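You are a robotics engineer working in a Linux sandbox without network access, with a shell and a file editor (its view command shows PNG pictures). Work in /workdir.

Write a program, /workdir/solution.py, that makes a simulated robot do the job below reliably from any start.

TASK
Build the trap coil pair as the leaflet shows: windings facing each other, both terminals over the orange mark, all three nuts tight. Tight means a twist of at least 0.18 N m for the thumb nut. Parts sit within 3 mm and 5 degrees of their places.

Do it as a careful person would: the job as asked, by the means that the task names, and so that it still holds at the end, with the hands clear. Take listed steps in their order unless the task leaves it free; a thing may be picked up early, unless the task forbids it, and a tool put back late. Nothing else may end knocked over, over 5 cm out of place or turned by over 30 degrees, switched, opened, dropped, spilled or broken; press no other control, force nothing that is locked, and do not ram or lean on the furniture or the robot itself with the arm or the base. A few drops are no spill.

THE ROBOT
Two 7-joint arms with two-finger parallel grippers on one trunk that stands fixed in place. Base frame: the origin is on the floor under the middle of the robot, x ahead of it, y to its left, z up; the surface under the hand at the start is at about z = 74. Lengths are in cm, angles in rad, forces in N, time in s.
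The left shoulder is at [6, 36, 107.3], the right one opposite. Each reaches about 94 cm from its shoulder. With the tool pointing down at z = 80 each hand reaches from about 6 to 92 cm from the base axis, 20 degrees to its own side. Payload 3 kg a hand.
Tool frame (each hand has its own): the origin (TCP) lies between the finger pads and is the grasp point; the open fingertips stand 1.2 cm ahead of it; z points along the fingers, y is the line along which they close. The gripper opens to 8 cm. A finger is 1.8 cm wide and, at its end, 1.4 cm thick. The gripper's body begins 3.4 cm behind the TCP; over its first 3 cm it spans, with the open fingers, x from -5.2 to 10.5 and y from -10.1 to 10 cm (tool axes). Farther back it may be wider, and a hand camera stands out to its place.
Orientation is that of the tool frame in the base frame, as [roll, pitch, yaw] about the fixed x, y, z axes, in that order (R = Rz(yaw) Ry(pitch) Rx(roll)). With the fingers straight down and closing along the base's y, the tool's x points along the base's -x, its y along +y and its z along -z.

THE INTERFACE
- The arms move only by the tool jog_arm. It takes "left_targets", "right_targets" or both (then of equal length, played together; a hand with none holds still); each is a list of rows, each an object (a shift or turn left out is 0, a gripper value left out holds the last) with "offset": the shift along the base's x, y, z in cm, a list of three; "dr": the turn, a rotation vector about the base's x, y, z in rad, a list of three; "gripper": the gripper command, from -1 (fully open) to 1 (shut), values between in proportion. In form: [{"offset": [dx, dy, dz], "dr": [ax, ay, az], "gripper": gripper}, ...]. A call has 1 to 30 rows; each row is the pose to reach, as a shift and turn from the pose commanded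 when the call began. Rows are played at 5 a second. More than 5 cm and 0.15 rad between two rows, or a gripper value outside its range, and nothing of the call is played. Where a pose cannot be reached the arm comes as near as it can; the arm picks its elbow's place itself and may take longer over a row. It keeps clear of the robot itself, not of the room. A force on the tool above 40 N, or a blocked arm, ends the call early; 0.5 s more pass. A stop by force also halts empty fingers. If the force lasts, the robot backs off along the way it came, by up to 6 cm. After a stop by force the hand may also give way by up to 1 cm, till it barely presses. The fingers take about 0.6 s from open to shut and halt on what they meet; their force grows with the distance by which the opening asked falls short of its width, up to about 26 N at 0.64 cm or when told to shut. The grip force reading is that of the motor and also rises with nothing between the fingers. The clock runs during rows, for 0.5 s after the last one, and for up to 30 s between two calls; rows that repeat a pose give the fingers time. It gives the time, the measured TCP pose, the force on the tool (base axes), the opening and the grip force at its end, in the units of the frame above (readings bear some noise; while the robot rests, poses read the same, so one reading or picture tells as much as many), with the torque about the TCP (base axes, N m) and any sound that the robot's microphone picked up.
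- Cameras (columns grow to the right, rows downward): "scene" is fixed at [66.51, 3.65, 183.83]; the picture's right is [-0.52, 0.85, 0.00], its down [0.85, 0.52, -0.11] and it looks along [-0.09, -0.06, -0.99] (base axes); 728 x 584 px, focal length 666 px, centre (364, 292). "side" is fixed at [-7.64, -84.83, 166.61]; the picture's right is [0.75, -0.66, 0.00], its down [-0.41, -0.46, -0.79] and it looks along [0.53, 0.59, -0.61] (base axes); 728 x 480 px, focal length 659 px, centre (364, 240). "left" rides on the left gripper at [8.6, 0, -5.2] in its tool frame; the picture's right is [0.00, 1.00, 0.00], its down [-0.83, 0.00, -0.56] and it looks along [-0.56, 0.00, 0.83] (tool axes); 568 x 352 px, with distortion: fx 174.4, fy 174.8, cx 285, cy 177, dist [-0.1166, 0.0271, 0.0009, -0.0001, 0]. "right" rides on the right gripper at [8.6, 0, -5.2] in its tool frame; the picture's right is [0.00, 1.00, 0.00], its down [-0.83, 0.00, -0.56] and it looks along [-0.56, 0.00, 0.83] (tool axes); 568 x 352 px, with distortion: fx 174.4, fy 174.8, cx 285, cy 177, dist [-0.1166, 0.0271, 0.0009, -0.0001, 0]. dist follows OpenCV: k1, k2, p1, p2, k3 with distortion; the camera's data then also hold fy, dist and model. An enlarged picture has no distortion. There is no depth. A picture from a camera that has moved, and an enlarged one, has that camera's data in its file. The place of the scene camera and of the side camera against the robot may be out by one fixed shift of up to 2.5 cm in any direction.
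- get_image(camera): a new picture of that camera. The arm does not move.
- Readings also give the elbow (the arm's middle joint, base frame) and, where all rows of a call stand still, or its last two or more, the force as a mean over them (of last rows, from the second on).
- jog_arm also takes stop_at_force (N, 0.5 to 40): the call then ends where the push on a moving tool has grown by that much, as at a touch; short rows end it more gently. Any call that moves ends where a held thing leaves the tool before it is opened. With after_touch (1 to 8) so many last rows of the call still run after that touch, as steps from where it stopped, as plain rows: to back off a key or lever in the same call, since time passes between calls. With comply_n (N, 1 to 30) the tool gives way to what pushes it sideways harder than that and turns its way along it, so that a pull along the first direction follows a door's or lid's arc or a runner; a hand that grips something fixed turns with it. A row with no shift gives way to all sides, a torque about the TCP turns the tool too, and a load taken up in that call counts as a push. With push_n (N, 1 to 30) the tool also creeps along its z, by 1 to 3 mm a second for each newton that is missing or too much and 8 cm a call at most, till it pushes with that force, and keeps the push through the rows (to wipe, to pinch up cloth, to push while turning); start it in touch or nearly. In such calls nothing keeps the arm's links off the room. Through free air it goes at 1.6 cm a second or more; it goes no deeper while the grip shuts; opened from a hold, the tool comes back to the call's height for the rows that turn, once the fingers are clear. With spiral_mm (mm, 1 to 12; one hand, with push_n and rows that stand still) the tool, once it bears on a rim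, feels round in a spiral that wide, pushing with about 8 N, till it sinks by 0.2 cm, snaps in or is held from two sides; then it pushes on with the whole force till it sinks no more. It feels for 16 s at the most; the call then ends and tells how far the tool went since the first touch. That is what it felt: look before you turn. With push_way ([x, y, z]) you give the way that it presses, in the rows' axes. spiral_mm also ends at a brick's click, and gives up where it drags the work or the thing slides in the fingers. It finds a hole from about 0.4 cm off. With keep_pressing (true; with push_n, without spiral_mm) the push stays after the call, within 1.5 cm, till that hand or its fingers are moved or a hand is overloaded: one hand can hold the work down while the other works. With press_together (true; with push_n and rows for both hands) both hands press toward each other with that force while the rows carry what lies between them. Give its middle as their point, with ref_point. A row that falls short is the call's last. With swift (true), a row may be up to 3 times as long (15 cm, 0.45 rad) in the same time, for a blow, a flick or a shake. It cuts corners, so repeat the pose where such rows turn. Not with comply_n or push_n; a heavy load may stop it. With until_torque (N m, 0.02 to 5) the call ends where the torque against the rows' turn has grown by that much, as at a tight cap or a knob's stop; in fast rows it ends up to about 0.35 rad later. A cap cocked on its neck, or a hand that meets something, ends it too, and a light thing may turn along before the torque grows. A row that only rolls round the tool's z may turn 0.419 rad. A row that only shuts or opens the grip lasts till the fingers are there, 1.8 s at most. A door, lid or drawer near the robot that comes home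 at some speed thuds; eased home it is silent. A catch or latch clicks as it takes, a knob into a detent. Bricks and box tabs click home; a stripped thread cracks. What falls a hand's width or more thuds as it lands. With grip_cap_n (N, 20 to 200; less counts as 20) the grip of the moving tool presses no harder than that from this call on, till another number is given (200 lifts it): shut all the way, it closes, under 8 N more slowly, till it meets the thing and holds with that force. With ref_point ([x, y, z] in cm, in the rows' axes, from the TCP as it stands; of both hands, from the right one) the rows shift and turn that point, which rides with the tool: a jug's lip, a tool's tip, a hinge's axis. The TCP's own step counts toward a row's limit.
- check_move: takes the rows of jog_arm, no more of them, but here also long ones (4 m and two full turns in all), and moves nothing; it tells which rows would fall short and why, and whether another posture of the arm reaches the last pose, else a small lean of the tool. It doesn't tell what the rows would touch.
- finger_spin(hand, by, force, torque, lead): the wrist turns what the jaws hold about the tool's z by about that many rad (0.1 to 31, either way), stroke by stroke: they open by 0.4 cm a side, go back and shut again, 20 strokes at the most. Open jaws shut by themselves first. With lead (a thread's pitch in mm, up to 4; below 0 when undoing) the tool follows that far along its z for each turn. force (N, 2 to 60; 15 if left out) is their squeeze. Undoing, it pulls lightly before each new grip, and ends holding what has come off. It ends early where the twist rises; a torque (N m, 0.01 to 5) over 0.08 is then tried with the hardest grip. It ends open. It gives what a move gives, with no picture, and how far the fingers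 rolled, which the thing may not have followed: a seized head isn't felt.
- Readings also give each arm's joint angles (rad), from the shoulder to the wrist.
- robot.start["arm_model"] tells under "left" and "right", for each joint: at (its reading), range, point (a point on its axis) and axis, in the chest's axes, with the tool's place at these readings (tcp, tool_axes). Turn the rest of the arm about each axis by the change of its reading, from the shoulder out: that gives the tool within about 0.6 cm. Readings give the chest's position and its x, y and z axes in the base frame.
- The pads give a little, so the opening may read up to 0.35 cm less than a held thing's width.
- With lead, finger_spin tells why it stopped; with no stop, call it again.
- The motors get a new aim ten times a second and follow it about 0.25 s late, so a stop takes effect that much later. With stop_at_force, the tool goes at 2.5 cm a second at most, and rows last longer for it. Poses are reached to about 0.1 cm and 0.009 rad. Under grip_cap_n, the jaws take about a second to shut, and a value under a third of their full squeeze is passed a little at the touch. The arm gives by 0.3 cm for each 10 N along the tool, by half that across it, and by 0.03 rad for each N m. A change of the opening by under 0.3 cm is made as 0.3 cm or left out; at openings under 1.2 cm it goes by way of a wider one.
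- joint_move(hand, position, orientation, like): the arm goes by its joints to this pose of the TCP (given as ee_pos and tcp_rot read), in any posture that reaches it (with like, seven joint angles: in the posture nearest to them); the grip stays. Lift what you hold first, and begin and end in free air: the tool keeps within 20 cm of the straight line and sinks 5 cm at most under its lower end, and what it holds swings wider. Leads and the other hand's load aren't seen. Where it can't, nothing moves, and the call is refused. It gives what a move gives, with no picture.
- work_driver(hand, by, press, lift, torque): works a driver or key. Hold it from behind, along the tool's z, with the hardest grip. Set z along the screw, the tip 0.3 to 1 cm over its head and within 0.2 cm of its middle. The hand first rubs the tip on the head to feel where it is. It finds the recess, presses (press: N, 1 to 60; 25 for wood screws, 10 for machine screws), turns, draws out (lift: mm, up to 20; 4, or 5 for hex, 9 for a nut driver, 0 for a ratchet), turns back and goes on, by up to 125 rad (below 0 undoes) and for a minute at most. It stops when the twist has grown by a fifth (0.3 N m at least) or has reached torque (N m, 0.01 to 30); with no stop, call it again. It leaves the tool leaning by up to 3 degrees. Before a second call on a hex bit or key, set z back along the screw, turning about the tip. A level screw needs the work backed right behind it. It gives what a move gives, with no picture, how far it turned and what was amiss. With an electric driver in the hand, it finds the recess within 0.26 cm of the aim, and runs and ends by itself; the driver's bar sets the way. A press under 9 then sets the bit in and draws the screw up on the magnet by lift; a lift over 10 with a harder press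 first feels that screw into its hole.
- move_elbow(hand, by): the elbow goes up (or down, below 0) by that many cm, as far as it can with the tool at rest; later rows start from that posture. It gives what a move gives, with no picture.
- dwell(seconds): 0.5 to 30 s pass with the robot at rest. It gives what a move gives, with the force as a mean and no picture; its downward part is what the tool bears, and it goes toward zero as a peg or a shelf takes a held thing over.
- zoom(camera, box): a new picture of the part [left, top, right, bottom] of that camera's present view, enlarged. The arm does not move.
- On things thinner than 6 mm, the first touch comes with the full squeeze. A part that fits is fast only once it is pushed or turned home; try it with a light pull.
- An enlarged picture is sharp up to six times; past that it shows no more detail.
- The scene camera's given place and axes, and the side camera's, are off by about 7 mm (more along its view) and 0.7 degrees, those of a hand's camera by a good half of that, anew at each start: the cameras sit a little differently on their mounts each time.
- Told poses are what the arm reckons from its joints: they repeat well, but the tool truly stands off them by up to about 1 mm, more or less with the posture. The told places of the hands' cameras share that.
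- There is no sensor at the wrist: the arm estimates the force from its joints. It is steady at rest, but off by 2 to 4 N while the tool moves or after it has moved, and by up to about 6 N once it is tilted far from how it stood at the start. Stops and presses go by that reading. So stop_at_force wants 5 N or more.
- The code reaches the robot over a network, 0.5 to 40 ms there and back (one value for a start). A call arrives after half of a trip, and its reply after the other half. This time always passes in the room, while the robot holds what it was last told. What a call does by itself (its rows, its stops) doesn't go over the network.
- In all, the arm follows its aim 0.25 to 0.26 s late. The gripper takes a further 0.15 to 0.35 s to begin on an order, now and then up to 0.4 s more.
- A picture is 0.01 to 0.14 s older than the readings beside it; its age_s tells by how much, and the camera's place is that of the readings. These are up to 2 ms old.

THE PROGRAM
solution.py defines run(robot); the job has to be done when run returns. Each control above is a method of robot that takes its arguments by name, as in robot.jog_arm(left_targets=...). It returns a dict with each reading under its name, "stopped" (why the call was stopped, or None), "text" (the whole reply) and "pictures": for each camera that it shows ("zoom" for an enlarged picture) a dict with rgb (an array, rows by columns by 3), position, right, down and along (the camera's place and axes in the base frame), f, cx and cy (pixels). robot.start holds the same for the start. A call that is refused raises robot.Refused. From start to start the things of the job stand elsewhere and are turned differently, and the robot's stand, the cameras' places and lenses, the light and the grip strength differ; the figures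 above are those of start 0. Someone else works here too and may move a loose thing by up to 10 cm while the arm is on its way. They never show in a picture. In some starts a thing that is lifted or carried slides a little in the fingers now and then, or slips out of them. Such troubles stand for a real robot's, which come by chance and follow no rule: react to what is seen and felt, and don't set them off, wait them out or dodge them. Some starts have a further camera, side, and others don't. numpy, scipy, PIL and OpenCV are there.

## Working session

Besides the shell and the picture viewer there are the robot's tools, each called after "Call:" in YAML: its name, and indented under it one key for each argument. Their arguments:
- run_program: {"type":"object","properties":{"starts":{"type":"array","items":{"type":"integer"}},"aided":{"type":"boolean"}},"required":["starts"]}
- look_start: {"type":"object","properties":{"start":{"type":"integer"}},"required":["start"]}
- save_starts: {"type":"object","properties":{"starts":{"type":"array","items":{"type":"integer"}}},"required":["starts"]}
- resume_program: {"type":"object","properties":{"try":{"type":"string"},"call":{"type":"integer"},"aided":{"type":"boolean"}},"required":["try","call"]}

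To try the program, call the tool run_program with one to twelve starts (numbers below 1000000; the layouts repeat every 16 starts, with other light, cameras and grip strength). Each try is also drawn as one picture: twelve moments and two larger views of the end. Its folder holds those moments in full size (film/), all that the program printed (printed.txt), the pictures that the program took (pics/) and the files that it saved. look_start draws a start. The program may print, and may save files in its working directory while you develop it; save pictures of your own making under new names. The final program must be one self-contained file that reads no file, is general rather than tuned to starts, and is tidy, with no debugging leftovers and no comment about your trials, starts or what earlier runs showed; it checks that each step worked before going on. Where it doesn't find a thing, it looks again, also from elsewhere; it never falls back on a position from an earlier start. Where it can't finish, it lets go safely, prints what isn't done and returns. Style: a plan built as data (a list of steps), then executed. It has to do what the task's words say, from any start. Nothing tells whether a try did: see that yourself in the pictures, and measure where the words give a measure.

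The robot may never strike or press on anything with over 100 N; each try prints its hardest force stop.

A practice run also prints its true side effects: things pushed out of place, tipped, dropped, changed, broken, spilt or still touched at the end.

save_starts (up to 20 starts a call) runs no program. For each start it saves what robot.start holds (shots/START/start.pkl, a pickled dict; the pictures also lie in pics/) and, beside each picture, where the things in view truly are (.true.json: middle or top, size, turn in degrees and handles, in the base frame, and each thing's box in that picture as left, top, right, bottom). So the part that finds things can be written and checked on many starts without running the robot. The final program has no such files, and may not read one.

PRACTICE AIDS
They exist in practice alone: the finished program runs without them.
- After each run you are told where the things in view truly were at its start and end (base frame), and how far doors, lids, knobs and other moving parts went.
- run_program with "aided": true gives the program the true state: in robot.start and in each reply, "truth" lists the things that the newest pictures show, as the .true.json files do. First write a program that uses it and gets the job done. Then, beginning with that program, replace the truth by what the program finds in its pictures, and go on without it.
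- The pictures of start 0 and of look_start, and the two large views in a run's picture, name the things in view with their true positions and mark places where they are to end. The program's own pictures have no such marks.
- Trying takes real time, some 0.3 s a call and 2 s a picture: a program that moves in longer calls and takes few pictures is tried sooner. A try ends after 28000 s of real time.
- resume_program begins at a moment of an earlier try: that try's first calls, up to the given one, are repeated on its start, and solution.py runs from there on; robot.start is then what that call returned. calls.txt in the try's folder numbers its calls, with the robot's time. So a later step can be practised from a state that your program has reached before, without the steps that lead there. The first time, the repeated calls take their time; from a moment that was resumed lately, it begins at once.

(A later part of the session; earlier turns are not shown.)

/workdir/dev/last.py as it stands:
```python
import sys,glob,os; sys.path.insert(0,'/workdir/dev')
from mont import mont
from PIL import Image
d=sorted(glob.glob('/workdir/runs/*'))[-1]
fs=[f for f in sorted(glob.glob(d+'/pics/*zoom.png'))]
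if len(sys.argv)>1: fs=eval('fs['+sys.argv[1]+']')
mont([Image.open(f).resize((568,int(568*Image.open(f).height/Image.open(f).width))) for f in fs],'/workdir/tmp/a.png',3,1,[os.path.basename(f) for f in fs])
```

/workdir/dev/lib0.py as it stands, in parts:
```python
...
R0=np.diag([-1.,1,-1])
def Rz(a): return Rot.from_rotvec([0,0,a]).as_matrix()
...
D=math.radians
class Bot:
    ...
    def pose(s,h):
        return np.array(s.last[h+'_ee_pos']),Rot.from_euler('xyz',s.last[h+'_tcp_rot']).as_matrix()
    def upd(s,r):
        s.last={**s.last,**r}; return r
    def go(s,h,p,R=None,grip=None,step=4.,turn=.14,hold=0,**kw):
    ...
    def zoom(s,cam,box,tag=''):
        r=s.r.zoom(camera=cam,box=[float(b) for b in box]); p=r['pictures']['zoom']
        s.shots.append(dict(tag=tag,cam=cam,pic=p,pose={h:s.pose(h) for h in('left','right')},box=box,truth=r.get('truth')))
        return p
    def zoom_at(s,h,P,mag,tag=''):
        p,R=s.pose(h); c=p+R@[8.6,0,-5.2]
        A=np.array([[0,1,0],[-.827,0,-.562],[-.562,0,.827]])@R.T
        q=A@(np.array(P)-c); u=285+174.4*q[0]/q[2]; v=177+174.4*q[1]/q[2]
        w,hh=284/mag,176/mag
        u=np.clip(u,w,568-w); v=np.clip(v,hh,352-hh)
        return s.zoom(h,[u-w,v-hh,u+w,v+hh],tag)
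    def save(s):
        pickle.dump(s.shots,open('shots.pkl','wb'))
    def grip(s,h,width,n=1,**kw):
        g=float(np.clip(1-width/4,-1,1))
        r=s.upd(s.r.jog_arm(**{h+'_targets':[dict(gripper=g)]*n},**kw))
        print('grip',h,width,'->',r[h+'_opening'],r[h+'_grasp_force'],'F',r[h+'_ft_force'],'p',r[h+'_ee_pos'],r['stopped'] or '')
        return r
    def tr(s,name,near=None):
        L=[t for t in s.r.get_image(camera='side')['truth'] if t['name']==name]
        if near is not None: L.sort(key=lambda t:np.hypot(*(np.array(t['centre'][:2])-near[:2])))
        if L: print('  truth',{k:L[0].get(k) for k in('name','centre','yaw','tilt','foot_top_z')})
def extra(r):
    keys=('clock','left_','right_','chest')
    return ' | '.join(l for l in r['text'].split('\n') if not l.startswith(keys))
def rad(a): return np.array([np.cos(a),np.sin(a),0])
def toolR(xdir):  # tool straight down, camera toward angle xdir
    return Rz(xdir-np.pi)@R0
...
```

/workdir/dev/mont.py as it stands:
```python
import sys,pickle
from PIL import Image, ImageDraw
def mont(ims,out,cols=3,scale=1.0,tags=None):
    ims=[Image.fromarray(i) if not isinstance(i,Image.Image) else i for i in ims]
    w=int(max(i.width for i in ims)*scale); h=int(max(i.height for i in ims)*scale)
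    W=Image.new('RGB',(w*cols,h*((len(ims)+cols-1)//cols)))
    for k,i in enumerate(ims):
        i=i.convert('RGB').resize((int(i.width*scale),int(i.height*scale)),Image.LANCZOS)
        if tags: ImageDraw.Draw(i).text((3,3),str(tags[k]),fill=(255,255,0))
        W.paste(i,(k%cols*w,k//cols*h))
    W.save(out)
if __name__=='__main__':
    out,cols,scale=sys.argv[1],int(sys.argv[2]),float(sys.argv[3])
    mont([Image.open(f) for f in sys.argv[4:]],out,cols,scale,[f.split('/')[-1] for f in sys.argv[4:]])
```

View /workdir/tmp/a.png

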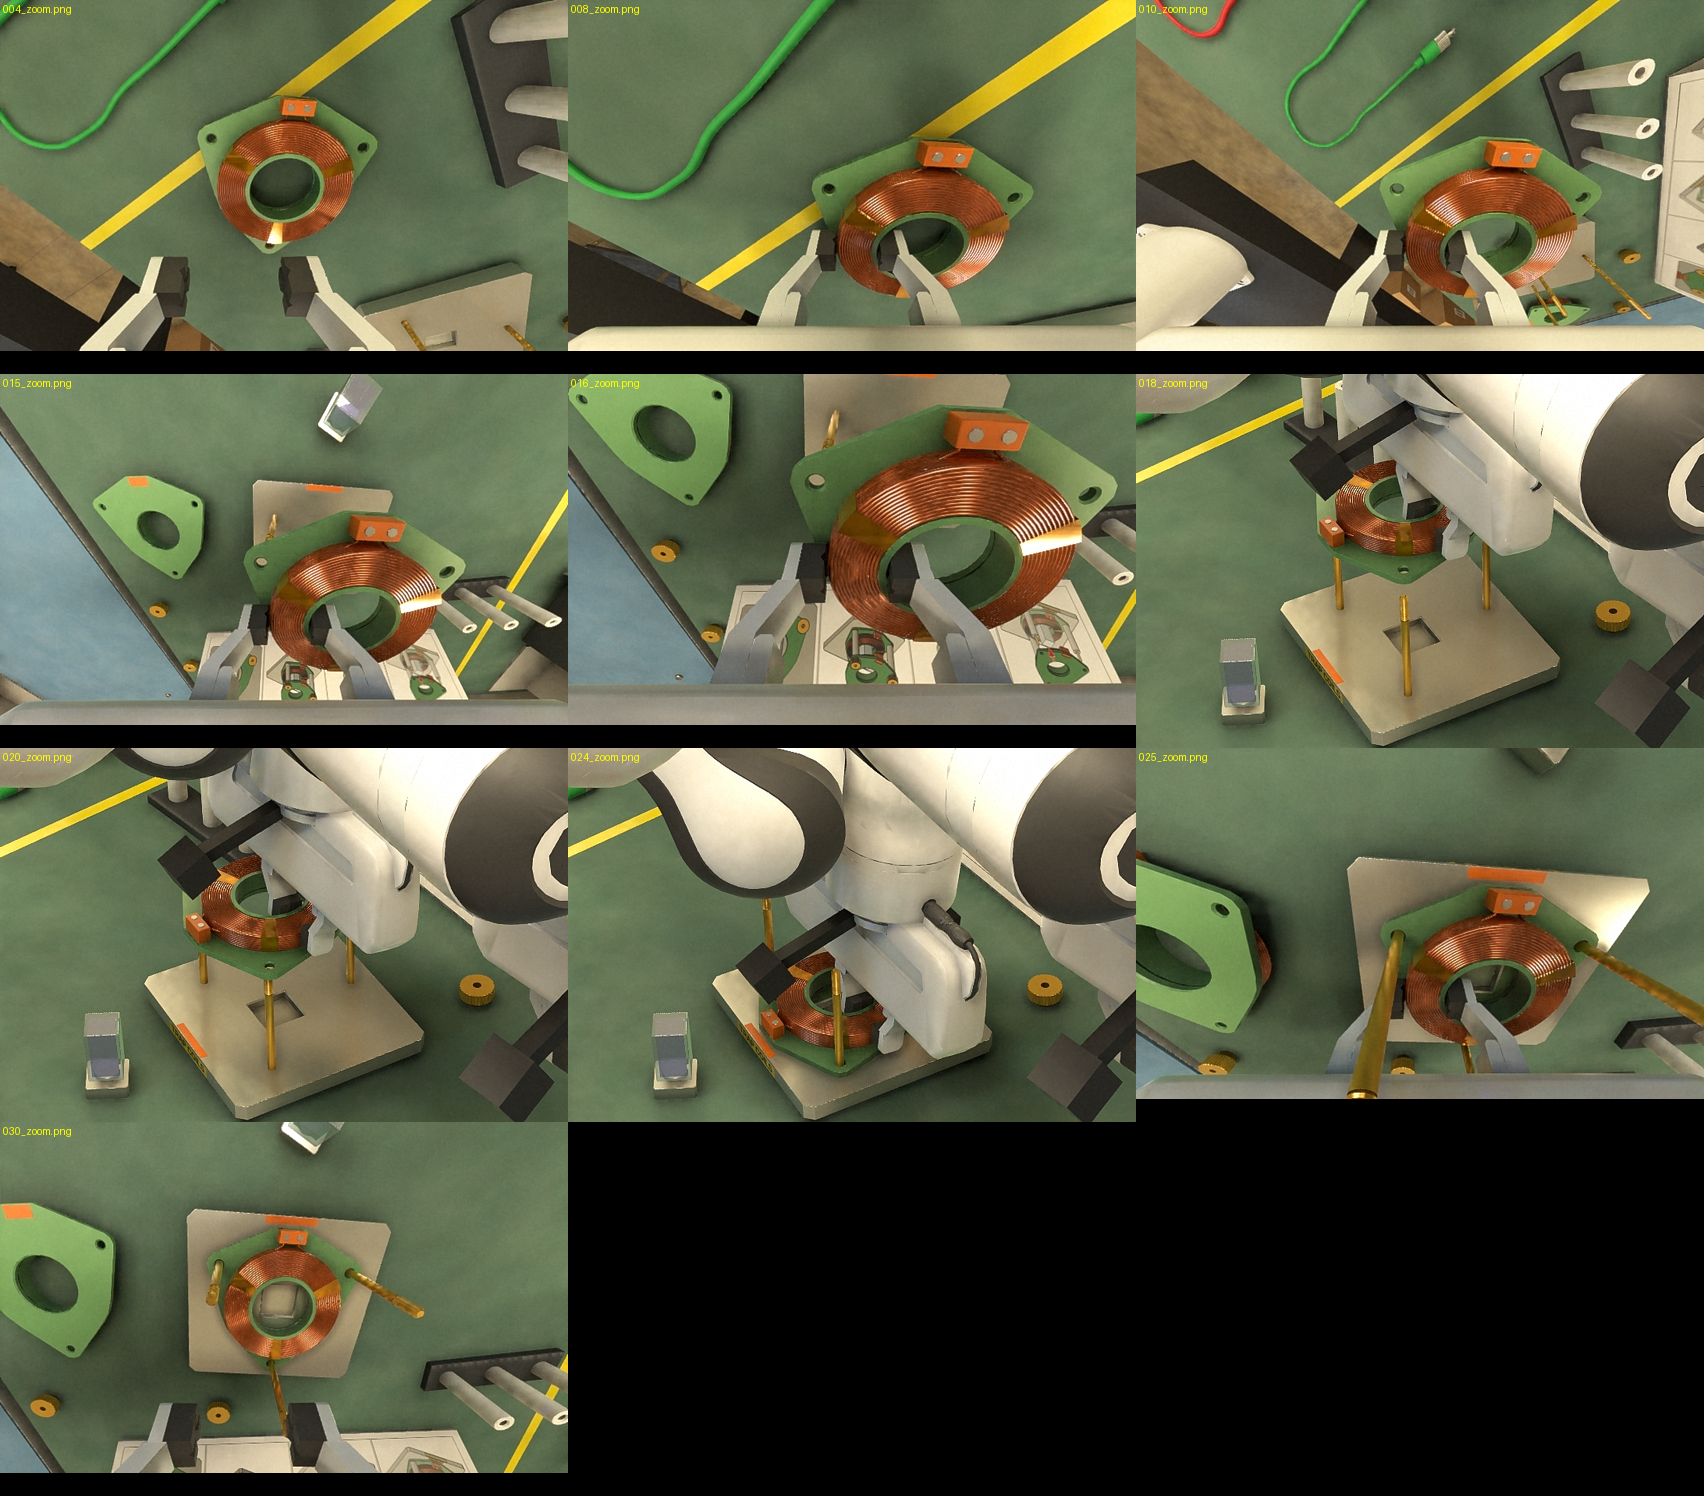

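```bash
cd /workdir; tail -3 runs/005_start0/calls.txt; cat >> dev/lib0.py <<'EOF'
def wrap(a,m=2*np.pi): return (a+m/2)%m-m/2
def insert(b,h,P,R,top,tag,f=6):
    r=b.go(h,P+(top+1.5)*Z,R,hold=3); b.zoom_at(h,P+(top+1.5-2)*Z,2.5,tag+'_hover')
    r=b.go(h,P-.3*Z,R,step=.5,hold=2,stop_at_force=f)
    if r[h+'_ee_pos'][2]>P[2]+.25:
        r=b.upd(b.r.jog_arm(**{h+'_targets':[{}]*3},push_n=6,spiral_mm=4,push_way=[0,0,-1])); print(extra(r),r[h+'_ee_pos'],r[h+'_ft_force'])
    print('   final',r[h+'_ee_pos'],'want',np.round(P,2))
EOF
cat dev/lib0.py > solution.py; cat >> solution.py <<'EOF'
def run(robot):
    b=Bot(robot); b.upd(robot.dwell(seconds=.5))
    thB=D(-101); B=np.array([56.6,-2.9,74])+Rz(thB)@[0,-.5,0]+[.05,-.03,0]
    studs=[B+6.2*rad(thB+D(90+120*k)) for k in range(3)]
    h='left'
    # cell
    C=np.array([43.4,.1,79.3]); R=toolR(D(53+90))
    p,_=b.pose(h); b.go(h,p+5*Z); b.go(h,C+12*Z,R,grip=0,hold=2); b.zoom_at(h,C-2*Z,3,'cell')
    b.go(h,C+4*Z,R,hold=2); b.zoom_at(h,C-2*Z,3,'cell')
    b.go(h,C,R,step=1,hold=2,stop_at_force=8); b.grip(h,0,3,grip_cap_n=20)
    b.go(h,C+12*Z,R,hold=2); b.zoom_at(h,C+10*Z,3,'cellheld')
    R=toolR(thB-D(90)); P=B+6.3*Z
    b.go(h,P+11*Z,R)
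    insert(b,h,P,R,2.3,'cell'); b.zoom_at(h,P-2*Z,2.5,'cellin')
    b.grip(h,4,2,grip_cap_n=200); p,_=b.pose(h); b.go(h,p+10*Z,hold=1); b.tr('science cell'); b.zoom_at(h,B+2*Z,1.6,'after')
    for S,T in zip([(67.5,14.8),(67.6,19.6),(67.6,24.4)],studs):
        C=np.array([*S,80.6]); R=R0
        b.go(h,C+12*Z,R,grip=.25); b.go(h,C+4*Z,R,hold=2); b.zoom_at(h,C-2*Z,3,'spacer')
        b.go(h,C,R,step=1,hold=2,stop_at_force=8); b.grip(h,0,3)
        b.go(h,C+3*Z,R,step=.5);b.go(h,C+12*Z,R,hold=2); b.zoom_at(h,C+10*Z,3,'held')
        P=T+(1.9+5.8)*Z
        b.go(h,P+11*Z,R)
        insert(b,h,P,R,8.4,'sp')
        b.grip(h,3,2); p,_=b.pose(h); b.go(h,p+10*Z,hold=1); b.tr('coil spacer',T)
    b.zoom_at(h,B+2*Z,1.6,'after')
    b.go(h,[45,45,104],R0)
    h='right'
    thC=D(85-180); C=np.array([52.4,-22.1,74])+Rz(thC)@[0,-.5,0]
    g=D(30); xd=g-np.pi/2
    Rg=toolR(xd); pg=3.8*rad(g)+[0,0,1.6]
    P,R=C+Rz(thC)@pg,Rz(thC)@Rg
    b.go(h,P+20*Z,R,grip=0);b.go(h,P+6*Z,R,hold=2); b.zoom_at(h,C,1.5,'pre')
    b.go(h,P,R,step=1.5,hold=2,stop_at_force=10)
    b.grip(h,0,3)
    b.go(h,P+14*Z,R,step=2,hold=4); b.zoom_at(h,P+14*Z,1.5,'lifted'); b.tr('trap coil',C)
    P2,R2=B+Rz(thB)@pg+6.7*Z,Rz(thB)@Rg
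    b.go(h,P2+7*Z,R2)
    insert(b,h,P2,R2,2.2,'up',7)
    b.grip(h,4,2); p,_=b.pose(h); b.go(h,p+10*Z,hold=1); b.zoom_at(h,B+6*Z,1.6,'after')
    print([t for t in robot.get_image(camera='side')['truth'] if t['name'] in('trap coil','coil base')])
    C=np.array([65.1,-29.2,75.5]); R=R0
    b.go(h,C+15*Z,R,grip=0); b.go(h,C+4*Z,R,hold=2); b.zoom_at(h,C,4,'nut')
    b.go(h,C,R,step=1,hold=2,stop_at_force=8); b.grip(h,0,3)
    b.go(h,C+14*Z,R,hold=2); b.zoom_at(h,C+14*Z,4,'held')
    P=studs[1]+(10.3+1.5)*Z
    b.go(h,P+3*Z,R); b.go(h,P+2*Z,R,hold=3); b.zoom_at(h,P+1*Z,4,'hover')
    b.r.zoom(camera='side',box=[280,210,380,290])
    b.save()
EOF
```

```text
24 34.2 s get_image
25 34.2 s get_image
26 34.2 s zoom
```

Call:
resume_program:
  try: "runs/005_start0"
  call: 26
  aided: true

```text
start 0: the program ran to its end; ended at 194 s after 97 calls; force stops 0; side effects: none; picture: runs/006_start0/film.png
truly, at the start (base frame, cm): coil base middle [56.6, -2.9, 79.2], turned -101.0 degrees; trap coil middle [52.1, 23.1, 74.9], turned 139.0 degrees; science cell middle [43.4, 0.1, 76.8], turned 53.0 degrees; trap coil middle [52.4, -22.1, 74.9], turned 85.0 degrees; coil spacer middle [67.6, 24.4, 77.9], turned -90.0 degrees; coil spacer middle [67.6, 19.6, 77.9], turned -90.0 degrees; coil spacer middle [67.5, 14.8, 77.9], turned -90.0 degrees; thumb nut middle [65.1, -29.2, 74.7], turned 28.0 degrees; thumb nut middle [81.3, -30.1, 74.7], turned -62.0 degrees; thumb nut middle [68.9, -10.4, 74.7], turned 52.0 degrees; spacer stand middle [67.6, 19.6, 75.1], turned -90.0 degrees; green plug middle [58.1, 35.2, 74.6], turned -90.0 degrees; green plug middle [58.1, 41.8, 74.6], turned -90.0 degrees; green patch lead middle [47.1, 38.5, 74.3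]; coil leaflet middle [84.0, -3.6, 87.3], turned -96.0 degrees; red plug middle [58.1, 49.2, 74.6], turned -90.0 degrees
truly, at the end (base frame, cm): coil base middle [56.6, -2.9, 79.2], turned -102.0 degrees; trap coil middle [56.6, -3.0, 76.4], turned -102.0 degrees; science cell middle [56.1, -2.8, 77.7], turned 78.0 degrees; trap coil middle [56.5, -2.9, 81.8], turned 79.0 degrees; coil spacer middle [51.9, -7.5, 79.1], turned -106.0 degrees; coil spacer middle [54.1, 3.0, 79.1], turned -105.0 degrees; coil spacer middle [62.1, -4.0, 79.1], turned -90.0 degrees; thumb nut middle [60.7, -15.7, 74.7], turned 3.0 degrees; thumb nut middle [81.3, -30.1, 74.7], turned -62.0 degrees; thumb nut middle [68.9, -10.4, 74.7], turned 52.0 degrees; spacer stand middle [67.6, 19.6, 75.1], turned -90.0 degrees; coil leaflet middle [84.0, -3.6, 87.3], turned -96.0 degrees; green patch lead middle [47.1, 38.5, 74.3]; red patch lead middle [47.1, 52.5, 74.3]; green plug middle [58.1, 41.8, 74.6], turned -90.0 degrees; red plug middle [58.1, 49.2, 74.6], turned -90.0 degrees
   81.6 ] err [-0.06 -0.16 -0.04] 0.004 F [0.3, 1.6, 1.1] op 4.0  []
go right [ 53.51 -25.5   75.6 ] err [0.12 0.   0.04] 0.009 F [0.2, -0.3, 1.5] op 4.0  []
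grip right 0 -> 2.83 25.6 F [0.3, -0.1, 1.9] p [53.59, -25.5, 75.63] 
go right [ 53.51 -25.5   89.6 ] err [-0.04 -0.06 -0.03] 0.006 F [0.1, 0.0, -5.1] op 2.83  []
  truth {'name': 'trap coil', 'centre': [52.4, -22.3, 88.8], 'yaw': 84.0, 'tilt': 179, 'foot_top_z': [87.8, 89.8]}
go right [57.4  -6.43 89.3 ] err [-0.02 -0.06  0.07] 0.003 F [0.1, 0.5, -5.0] op 2.83  []
go right [57.4  -6.43 86.  ] err [ 0.06  0.14 -0.07] 0.004 F [-0.7, -0.7, -2.9] op 2.83  []
go right [57.4  -6.43 82.  ] err [-0.08  0.11  2.46] 0.01 F [-0.9, -0.3, -5.4] op 2.83 stopped in row 5 (right hand): the force on the tool changed by as much as was asked; the commanded pose now lies on the row's line, as far along as the tool got []
right joints allow a turn about the tool's z of: [2.443, -4.363] | the right tool went since the first touch: [-0.07, -0.04, -0.39] | stopped in row 3 (right hand): it sank and bears again, or is held from two sides; the commanded pose is now the measured one [57.24, -6.37, 82.49] [-0.8, -0.6, -0.2]
   final [57.24, -6.37, 82.49] want [57.4  -6.43 82.3 ]
grip right 4 -> 4.03 0.1 F [-0.6, -0.6, 0.3] p [57.24, -6.38, 82.49] 
go right [57.24 -6.38 92.49] err [0.04 0.08 0.07] 0.002 F [-0.2, 0.8, 1.2] op 4.03  []
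[{'name': 'coil base', 'centre': [56.6, -2.9, 79.2], 'size': [16.0, 15.0, 10.3], 'yaw': -102.0, 'tilt': 0, 'foot_top_z': [74.0, 84.3]}, {'name': 'trap coil', 'centre': [56.6, -3.0, 76.4], 'size': [12.7, 13.4, 1.8], 'yaw': -102.0, 'tilt': 0, 'foot_top_z': [75.5, 77.3]}, {'name': 'trap coil', 'centre': [56.5, -2.9, 81.8], 'size': [12.7, 13.4, 1.8], 'yaw': 79.0, 'tilt': 180, 'foot_top_z': [80.9, 82.7]}]
go right [ 65.1 -29.2  90.5] err [-0.05 -0.03 -0.02] 0.005 F [0.4, 0.9, 0.1] op 4.03  []
go right [ 65.1 -29.2  79.5] err [ 0.03 -0.01 -0.06] 0.006 F [-0.4, -0.3, 1.3] op 4.03  []
go right [ 65.1 -29.2  75.5] err [-0.03  0.01  0.01] 0.005 F [0.2, 0.5, 2.1] op 4.03  []
grip right 0 -> 2.53 25.8 F [0.4, 0.2, 2.7] p [65.07, -29.18, 75.52] 
go right [ 65.1 -29.2  89.5] err [0.02 0.04 0.03] 0.006 F [-0.7, 0.6, -0.9] op 2.53  []
go right [54.14  3.03 88.8 ] err [  4.8  -14.07   0.32] 0.003 F [0.4, -1.1, 0.3] op 0.0 stopped in row 6 (right hand): the held thing left the tool; the commanded pose is now the measured one []
go right [54.14  3.03 87.8 ] err [-0.01  0.03 -0.02] 0.003 F [-0.6, 0.6, -0.4] op 0.0  []
```

```bash
cd /workdir; head -52 runs/006_start0/printed.txt | sed -e 's/; the commanded pose.*got//; s/left joints allow[^|]*|//; s/stopped in row/row/; s/the force on the tool changed by as much as was asked/FORCE/' | grep -v "^go.*\[\]$" | cut -c1-220;  grep "^go.*stopped" runs/006_start0/printed.txt | cut -c1-100; python3 - <<'EOF'
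import sys,pickle; sys.path.insert(0,'dev')
from mont import mont
S=pickle.load(open('runs/006_start0/shots.pkl','rb'))
print([(i,s['tag']) for i,s in enumerate(S)])
k=[1,2,3,4,6,7,8,11,15,18,19,21]
mont([S[i]['pic']['rgb'] for i in k],'tmp/a.png',3,1,[S[i]['tag'] for i in k])
EOF
```

```text
grip left 0 -> 2.37 18.7 F [1.6, 1.3, -0.1] p [43.41, 0.13, 79.27] 
 the left tool went since the first touch: [-0.26, 0.11, -0.03] [55.89, -2.71, 80.14] [-2.6, -4.7, 4.1]
   final [55.89, -2.71, 80.14] want [56.16 -2.83 80.3 ]
grip left 4 -> 3.98 0.0 F [-0.1, -0.6, 0.5] p [55.88, -2.72, 80.13] 
  truth {'name': 'science cell', 'centre': [56.1, -2.8, 77.7], 'yaw': 79.0, 'tilt': 0, 'foot_top_z': [74.9, 80.5]}
grip left 0 -> 1.54 25.9 F [1.1, -0.1, 0.4] p [67.49, 14.81, 80.56] 
 the left tool went since the first touch: [-0.04, 0.02, -0.01] | row 3 (left hand): it sank and bears again, or is held from two sides; the commanded pose is now the measured one [62.16, -4.02, 81.88] [2.2, -0.3, 0.8]
   final [62.16, -4.02, 81.88] want [62.25 -4.02 81.7 ]
grip left 3 -> 3.04 0.0 F [1.5, 0.6, 0.4] p [62.16, -4.02, 81.88] 
  truth {'name': 'coil spacer', 'centre': [62.2, -4.0, 79.1], 'yaw': -90.0, 'tilt': 0, 'foot_top_z': [76.0, 82.2]}
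grip left 0 -> 1.54 26.7 F [-0.2, -0.1, 1.1] p [67.59, 19.65, 80.59] 
   final [54.13, 3.03, 81.75] want [54.14  3.03 81.7 ]
grip left 3 -> 2.99 0.1 F [0.6, -0.6, 0.2] p [54.13, 3.03, 81.75] 
  truth {'name': 'coil spacer', 'centre': [54.1, 3.0, 79.1], 'yaw': -105.0, 'tilt': 0, 'foot_top_z': [76.0, 82.2]}
grip left 0 -> 1.54 25.6 F [-0.3, 0.1, 0.9] p [67.58, 24.43, 80.57] 
 the left tool went since the first touch: [-0.05, 0.08, -0.01] | row 3 (left hand): it sank and bears again, or is held from two sides; the commanded pose is now the measured one [51.94, -7.45, 81.77] [0.4, 0.2, 0.1]
   final [51.94, -7.45, 81.77] want [52.09 -7.51 81.7 ]
go left [56.16 -2.83 80.  ] err [0.   0.01 0.71] 0.003 F [0.2, -1.2, -2.3] op 2.37 stopped in row 10
go left [62.25 -4.02 81.4 ] err [-0.06 -0.    3.25] 0.005 F [-1.3, 0.5, -0.6] op 1.54 stopped in row
go left [54.14  3.03 81.4 ] err [-0.01  0.    0.35] 0.004 F [0.1, -0.1, 0.7] op 1.5 stopped in row 2
go left [52.09 -7.51 81.4 ] err [-0.02 -0.01  6.13] 0.004 F [0.0, -0.2, -0.5] op 1.52 stopped in row
go right [57.4  -6.43 82.  ] err [-0.08  0.11  2.46] 0.01 F [-0.9, -0.3, -5.4] op 2.83 stopped in ro
go right [54.14  3.03 88.8 ] err [  4.8  -14.07   0.32] 0.003 F [0.4, -1.1, 0.3] op 0.0 stopped in r
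[(0, 'cell'), (1, 'cell'), (2, 'cellheld'), (3, 'cell_hover'), (4, 'cellin'), (5, 'after'), (6, 'spacer'), (7, 'held'), (8, 'sp_hover'), (9, 'spacer'), (10, 'held'), (11, 'sp_hover'), (12, 'spacer'), (13, 'held'), (14, 'sp_hover'), (15, 'after'), (16, 'pre'), (17, 'lifted'), (18, 'up_hover'), (19, 'after'), (20, 'nut'), (21, 'held'), (22, 'hover')]
```

View /workdir/tmp/a.png

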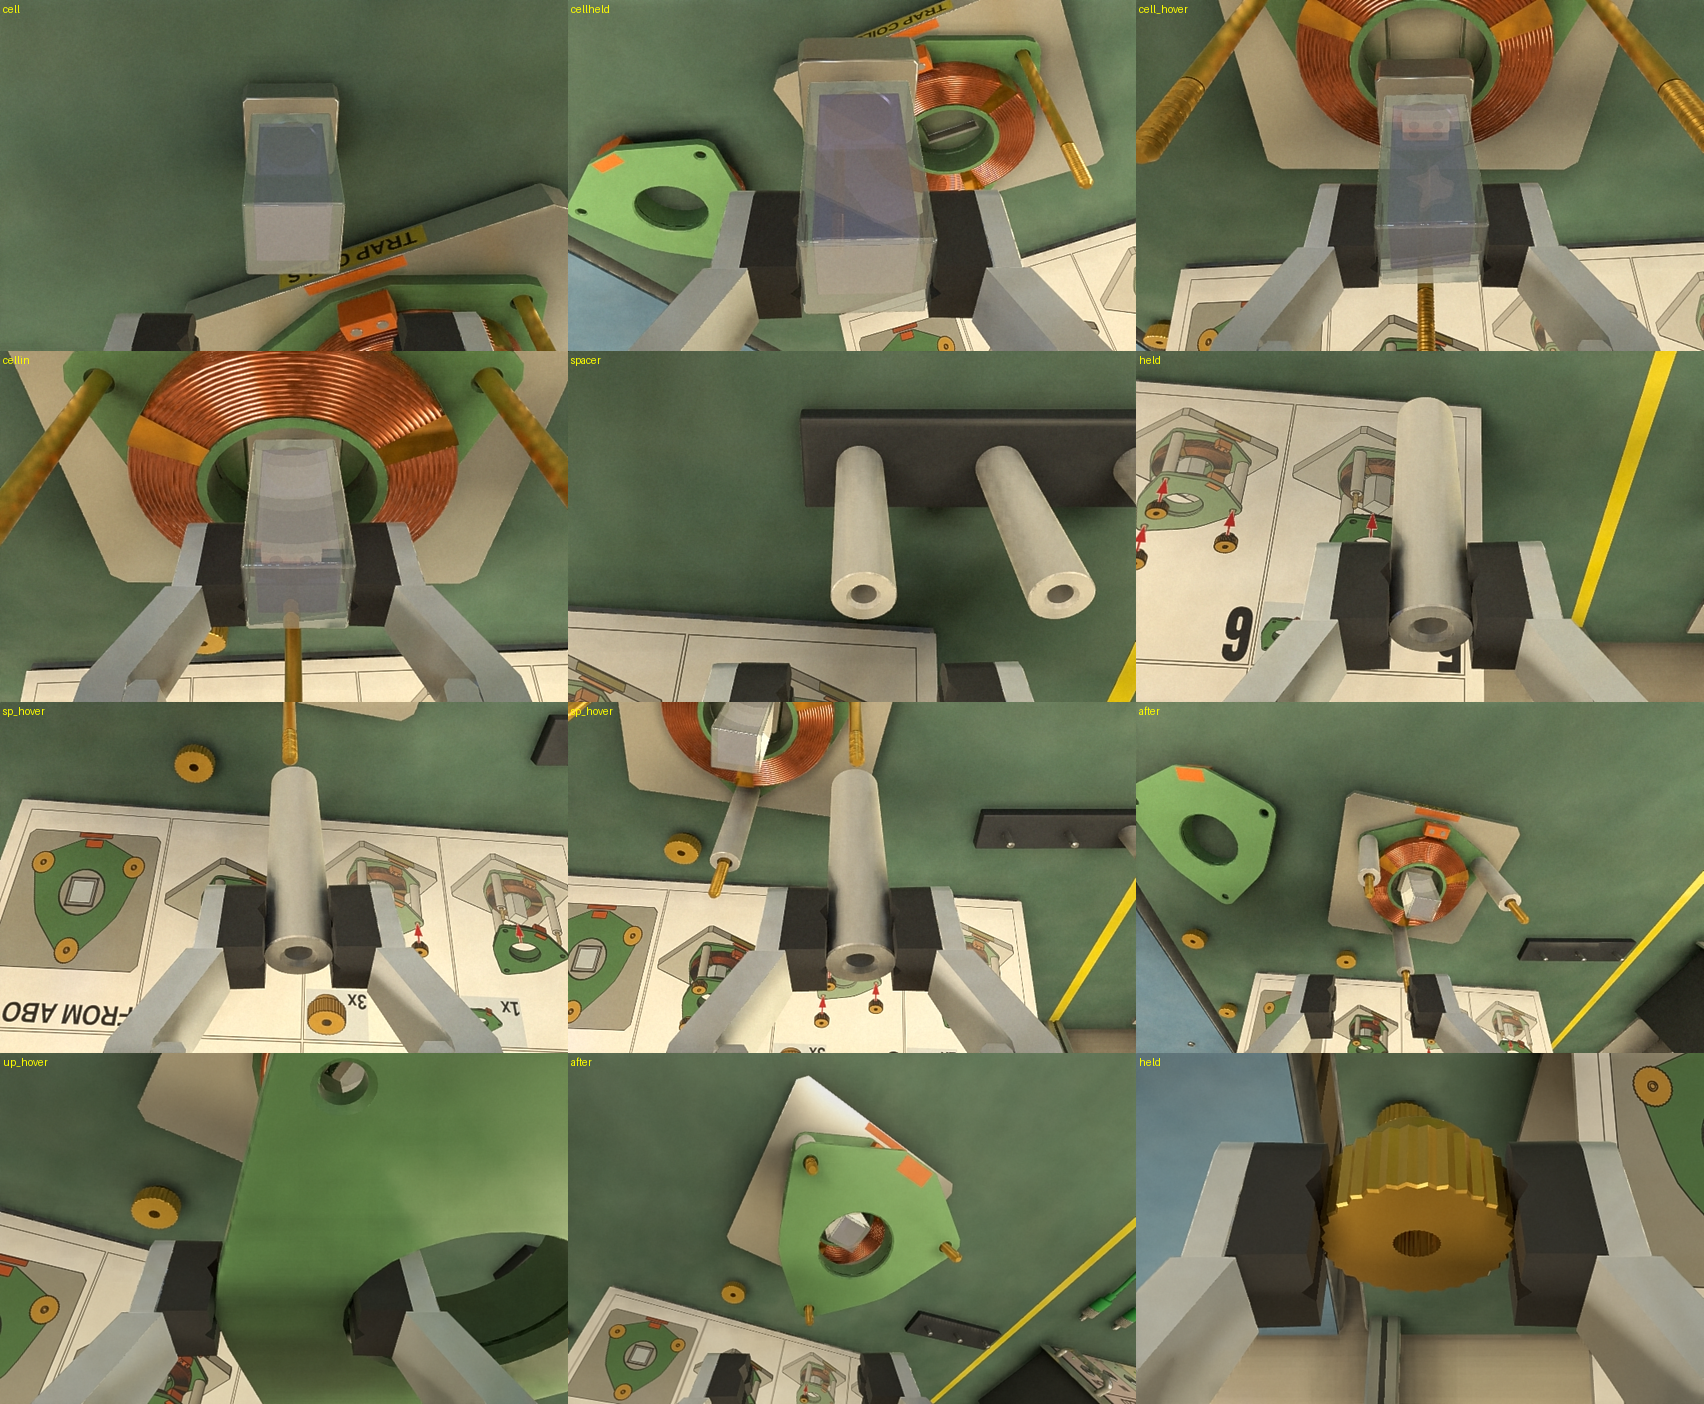

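```bash
cd /workdir; tail -2 runs/006_start0/calls.txt; cat dev/lib0.py > solution.py; cat >> solution.py <<'EOF'
def run(robot):
    b=Bot(robot); b.upd(robot.dwell(seconds=.5)); h='right'
    def st(r): print('  ',extra(r).split('|',1)[-1][:400],'t',r['clock'],r[h+'_ee_pos'],r[h+'_tcp_rot'],'F',r[h+'_ft_force'],'M',r[h+'_ft_torque'],r[h+'_opening'])
    def nuts(): print([(t['centre'],t['yaw'],t['tilt']) for t in robot.get_image(camera='side')['truth'] if t['name'] in('thumb nut','coil base')])
    for N,S in (((60.7,-15.7),(54.1,3.0)),((68.9,-10.4),(51.9,-7.5))):
        C=np.array([*N,75.5]); R=R0 if S[1]>0 else Rz(D(-20))@R0
        p,_=b.pose(h); b.go(h,[p[0],p[1],92]); b.go(h,C+15*Z,R,grip=0); b.go(h,C+4*Z,R,hold=2); b.zoom_at(h,C,4,'nut')
        b.go(h,C,R,step=1,hold=2,stop_at_force=8); b.grip(h,0,3)
        b.go(h,C+14*Z,R,hold=2)
        P=np.array([*S,84.3+1.5])
        b.go(h,P+3*Z,R); b.go(h,P+2*Z,R,hold=3); b.zoom_at(h,P+1*Z,4,'hover')
        r=b.go(h,P-1*Z,R,step=.2,hold=2,stop_at_force=5); st(r); nuts()
        b.zoom_at(h,P,4,'touch')
        r=b.upd(robot.jog_arm(right_targets=[{}]*3,push_n=5,spiral_mm=3)); st(r); nuts()
        b.r.zoom(camera='side',box=[280,210,380,290])
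        for k in range(4):
            r=b.upd(robot.finger_spin(hand=h,by=20,force=15,torque=.25,lead=1.0)); st(r); nuts()
            if 'twist' in r['text']: break
        b.zoom_at(h,P-1.5*Z,4,'done')
        b.r.zoom(camera='side',box=[280,210,380,290])
    b.save()
EOF
```

```text
122 194.1 s zoom
123 194.2 s zoom
```

Call:
resume_program:
  try: "runs/006_start0"
  call: 123
  aided: true

```text
start 0: the program ran to its end; ended at 416 s after 51 calls; force stops 1, the hardest at 82 N; side effects: none; picture: runs/007_start0/film.png
truly, at the start (base frame, cm): coil base middle [56.6, -2.9, 79.2], turned -101.0 degrees; trap coil middle [52.1, 23.1, 74.9], turned 139.0 degrees; science cell middle [43.4, 0.1, 76.8], turned 53.0 degrees; trap coil middle [52.4, -22.1, 74.9], turned 85.0 degrees; coil spacer middle [67.6, 24.4, 77.9], turned -90.0 degrees; coil spacer middle [67.6, 19.6, 77.9], turned -90.0 degrees; coil spacer middle [67.5, 14.8, 77.9], turned -90.0 degrees; thumb nut middle [65.1, -29.2, 74.7], turned 28.0 degrees; thumb nut middle [81.3, -30.1, 74.7], turned -62.0 degrees; thumb nut middle [68.9, -10.4, 74.7], turned 52.0 degrees; spacer stand middle [67.6, 19.6, 75.1], turned -90.0 degrees; green plug middle [58.1, 35.2, 74.6], turned -90.0 degrees; green plug middle [58.1, 41.8, 74.6], turned -90.0 degrees; green patch lead middle [47.1, 38.5, 74.3]; coil leaflet middle [84.0, -3.6, 87.3], turned -96.0 degrees; red plug middle [58.1, 49.2, 74.6], turned -90.0 degrees
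truly, at the end (base frame, cm): 
-0.007, 3.119] F [-0.6, 0.6, -0.1] M [-0.03, -0.35, -0.03] 0.0
[]
    fingers rolled: 0.0 | strokes: 0 | stopped: the jaws are shut, and hold nothing t 231.3 [53.86, 2.87, 85.66] [3.14, -0.007, 3.119] F [-0.5, 0.4, 0.0] M [0.01, -0.34, -0.03] 0.0
[]
    fingers rolled: 0.0 | strokes: 0 | stopped: the jaws are shut, and hold nothing t 233.4 [53.86, 2.87, 85.66] [3.14, -0.007, 3.119] F [-0.5, 0.7, -0.2] M [-0.04, -0.34, -0.03] 0.0
[]
go right [53.86  2.87 92.  ] err [ 0.03 -0.02 -0.05] 0.002 F [-0.4, -0.1, -0.2] op 0.0  []
go right [ 68.9 -10.4  90.5] err [0. 0. 0.] 0.007 F [-1.0, 0.3, -0.1] op 4.0  []
go right [ 68.9 -10.4  79.5] err [-0.01  0.02  0.04] 0.002 F [-0.1, 1.2, 0.9] op 4.0  []
go right [ 68.9 -10.4  75.5] err [-0.01  0.   -0.02] 0.002 F [-0.4, -0.3, 0.7] op 4.0  []
grip right 0 -> 2.46 26.0 F [-0.5, -0.3, 1.0] p [68.89, -10.4, 75.49] 
go right [ 68.9 -10.4  89.5] err [ 0.01 -0.04  0.01] 0.008 F [-0.8, 2.0, -0.4] op 2.46  []
go right [51.9 -7.5 88.8] err [-0.04  0.02 -0.01] 0.003 F [1.9, -0.1, 0.3] op 2.46  []
go right [51.9 -7.5 87.8] err [-0.04  0.01  0.06] 0.003 F [0.6, 0.7, 1.5] op 2.46  []
go right [51.9 -7.5 84.8] err [ 0.09  0.05 -0.02] 0.005 F [0.2, 0.1, 0.7] op 2.46 stopped in row 17 (right hand): the force on the tool changed by as much as was asked; the commanded pose now lies on the row's line, as far along as the tool got []
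    stops so far: 1, the hardest at 82 N | stopped in row 17 (right hand): the force on the tool changed by as much as was asked; the commanded pose now lies on the row's line, as far along as the tool got t 250.3 [51.99, -7.45, 84.78] [-3.138, -0.003, 2.791] F [0.2, 0.1, 0.7] M [0.1, -0.17, 0.11] 2.46
[]
    the right tool went since the first touch: [0.0, 0.0, 0.0] | stops so far: 1, the hardest at 82 N | stopped in row 3 (right hand): it sank and bears again, or is held from two sides; the commanded pose is now the measured one t 254.5 [51.99, -7.45, 84.78] [-3.138, -0.003, 2.791] F [-0.4, -0.2, 0.6] M [0.12, -0.24, 0.11] 2.46
[]
    fingers rolled: 17.279 | strokes: 7 t 318.4 [51.92, -7.53, 84.47] [-3.128, -0.004, 1.208] F [-0.3, -0.3, 0.0] M [-0.36, -0.23, 0.01] 3.89
[]
    fingers rolled: 15.708 | strokes: 6 t 380.6 [51.91, -7.49, 84.21] [-3.128, -0.009, 1.187] F [0.2, -0.6, 0.1] M [0.0, -0.14, 0.11] 3.89
[]
    fingers rolled: 4.363 | strokes: 4 | stopped: the twist at the wrist rose to the torque asked for t 415.6 [51.87, -7.54, 84.17] [3.128, 0.004, -2.52] F [0.3, -1.3, 0.6] M [0.21, -0.2, 0.15] 3.89
[]
```

```bash
cd /workdir; head -18 runs/007_start0/printed.txt | sed -e 's/; the commanded pose.*got//; s/right joints allow[^|]*|//; s/stopped in row/row/; s/the force on the tool changed by as much as was asked/FORCE/' | cut -c1-260; python3 dev/last.py
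```

```text
go right [49.36 16.74 92.  ] err [-0.07  0.07  0.01] 0.002 F [-0.9, -0.3, -0.9] op 0.0  []
go right [ 60.7 -15.7  90.5] err [0.06 0.01 0.  ] 0.007 F [-0.9, 0.9, -0.1] op 4.0  []
go right [ 60.7 -15.7  79.5] err [-0.06  0.03 -0.04] 0.009 F [0.1, 0.4, 0.5] op 4.0  []
go right [ 60.7 -15.7  75.5] err [0.04 0.   0.04] 0.004 F [-1.5, 0.3, 0.9] op 4.0  []
grip right 0 -> 0.0 20.6 F [-1.4, 0.3, 1.0] p [60.74, -15.69, 75.54] 
go right [ 60.7 -15.7  89.5] err [-0.03 -0.01  0.  ] 0.006 F [0.2, 1.3, 0.0] op 0.0  []
go right [54.1  3.  88.8] err [ 0.07 -0.12 -0.02] 0.006 F [-0.9, -0.2, 0.3] op 0.0  []
go right [54.1  3.  87.8] err [-0.07  0.08 -0.02] 0.002 F [1.1, -0.3, 0.5] op 0.0  []
go right [54.1  3.  84.8] err [-0.02  0.04  0.78] 0.004 F [-0.7, 0.4, 1.3] op 0.0 row 13 (right hand): FORCE []
    stops so far: 1, the hardest at 82 N | row 13 (right hand): FORCE t 208.1 [54.08, 3.04, 85.58] [3.141, 0.001, -3.138] F [-0.7, 0.4, 1.3] M [0.05, -0.29, 0.03] 0.0
[]
    the right tool went since the first touch: [-0.16, -0.2, 0.0] | stops so far: 1, the hardest at 82 N t 225.2 [53.93, 2.86, 85.59] [3.138, -0.007, 3.137] F [1.1, 3.0, 6.7] M [-0.23, -0.15, 0.01] 0.0
[]
    fingers rolled: 0.0 | strokes: 0 | stopped: the jaws are shut, and hold nothing t 227.3 [53.86, 2.86, 85.66] [3.14, -0.007, 3.119] F [-0.4, 0.7, -0.1] M [-0.03, -0.33, -0.04] 0.0
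[]
    fingers rolled: 0.0 | strokes: 0 | stopped: the jaws are shut, and hold nothing t 229.3 [53.86, 2.87, 85.66] [3.14, -0.007, 3.119] F [-0.6, 0.6, -0.1] M [-0.03, -0.35, -0.03] 0.0
[]
    fingers rolled: 0.0 | strokes: 0 | stopped: the jaws are shut, and hold nothing t 231.3 [53.86, 2.87, 85.66] [3.14, -0.007, 3.119] F [-0.5, 0.4, 0.0] M [0.01, -0.34, -0.03] 0.0
```

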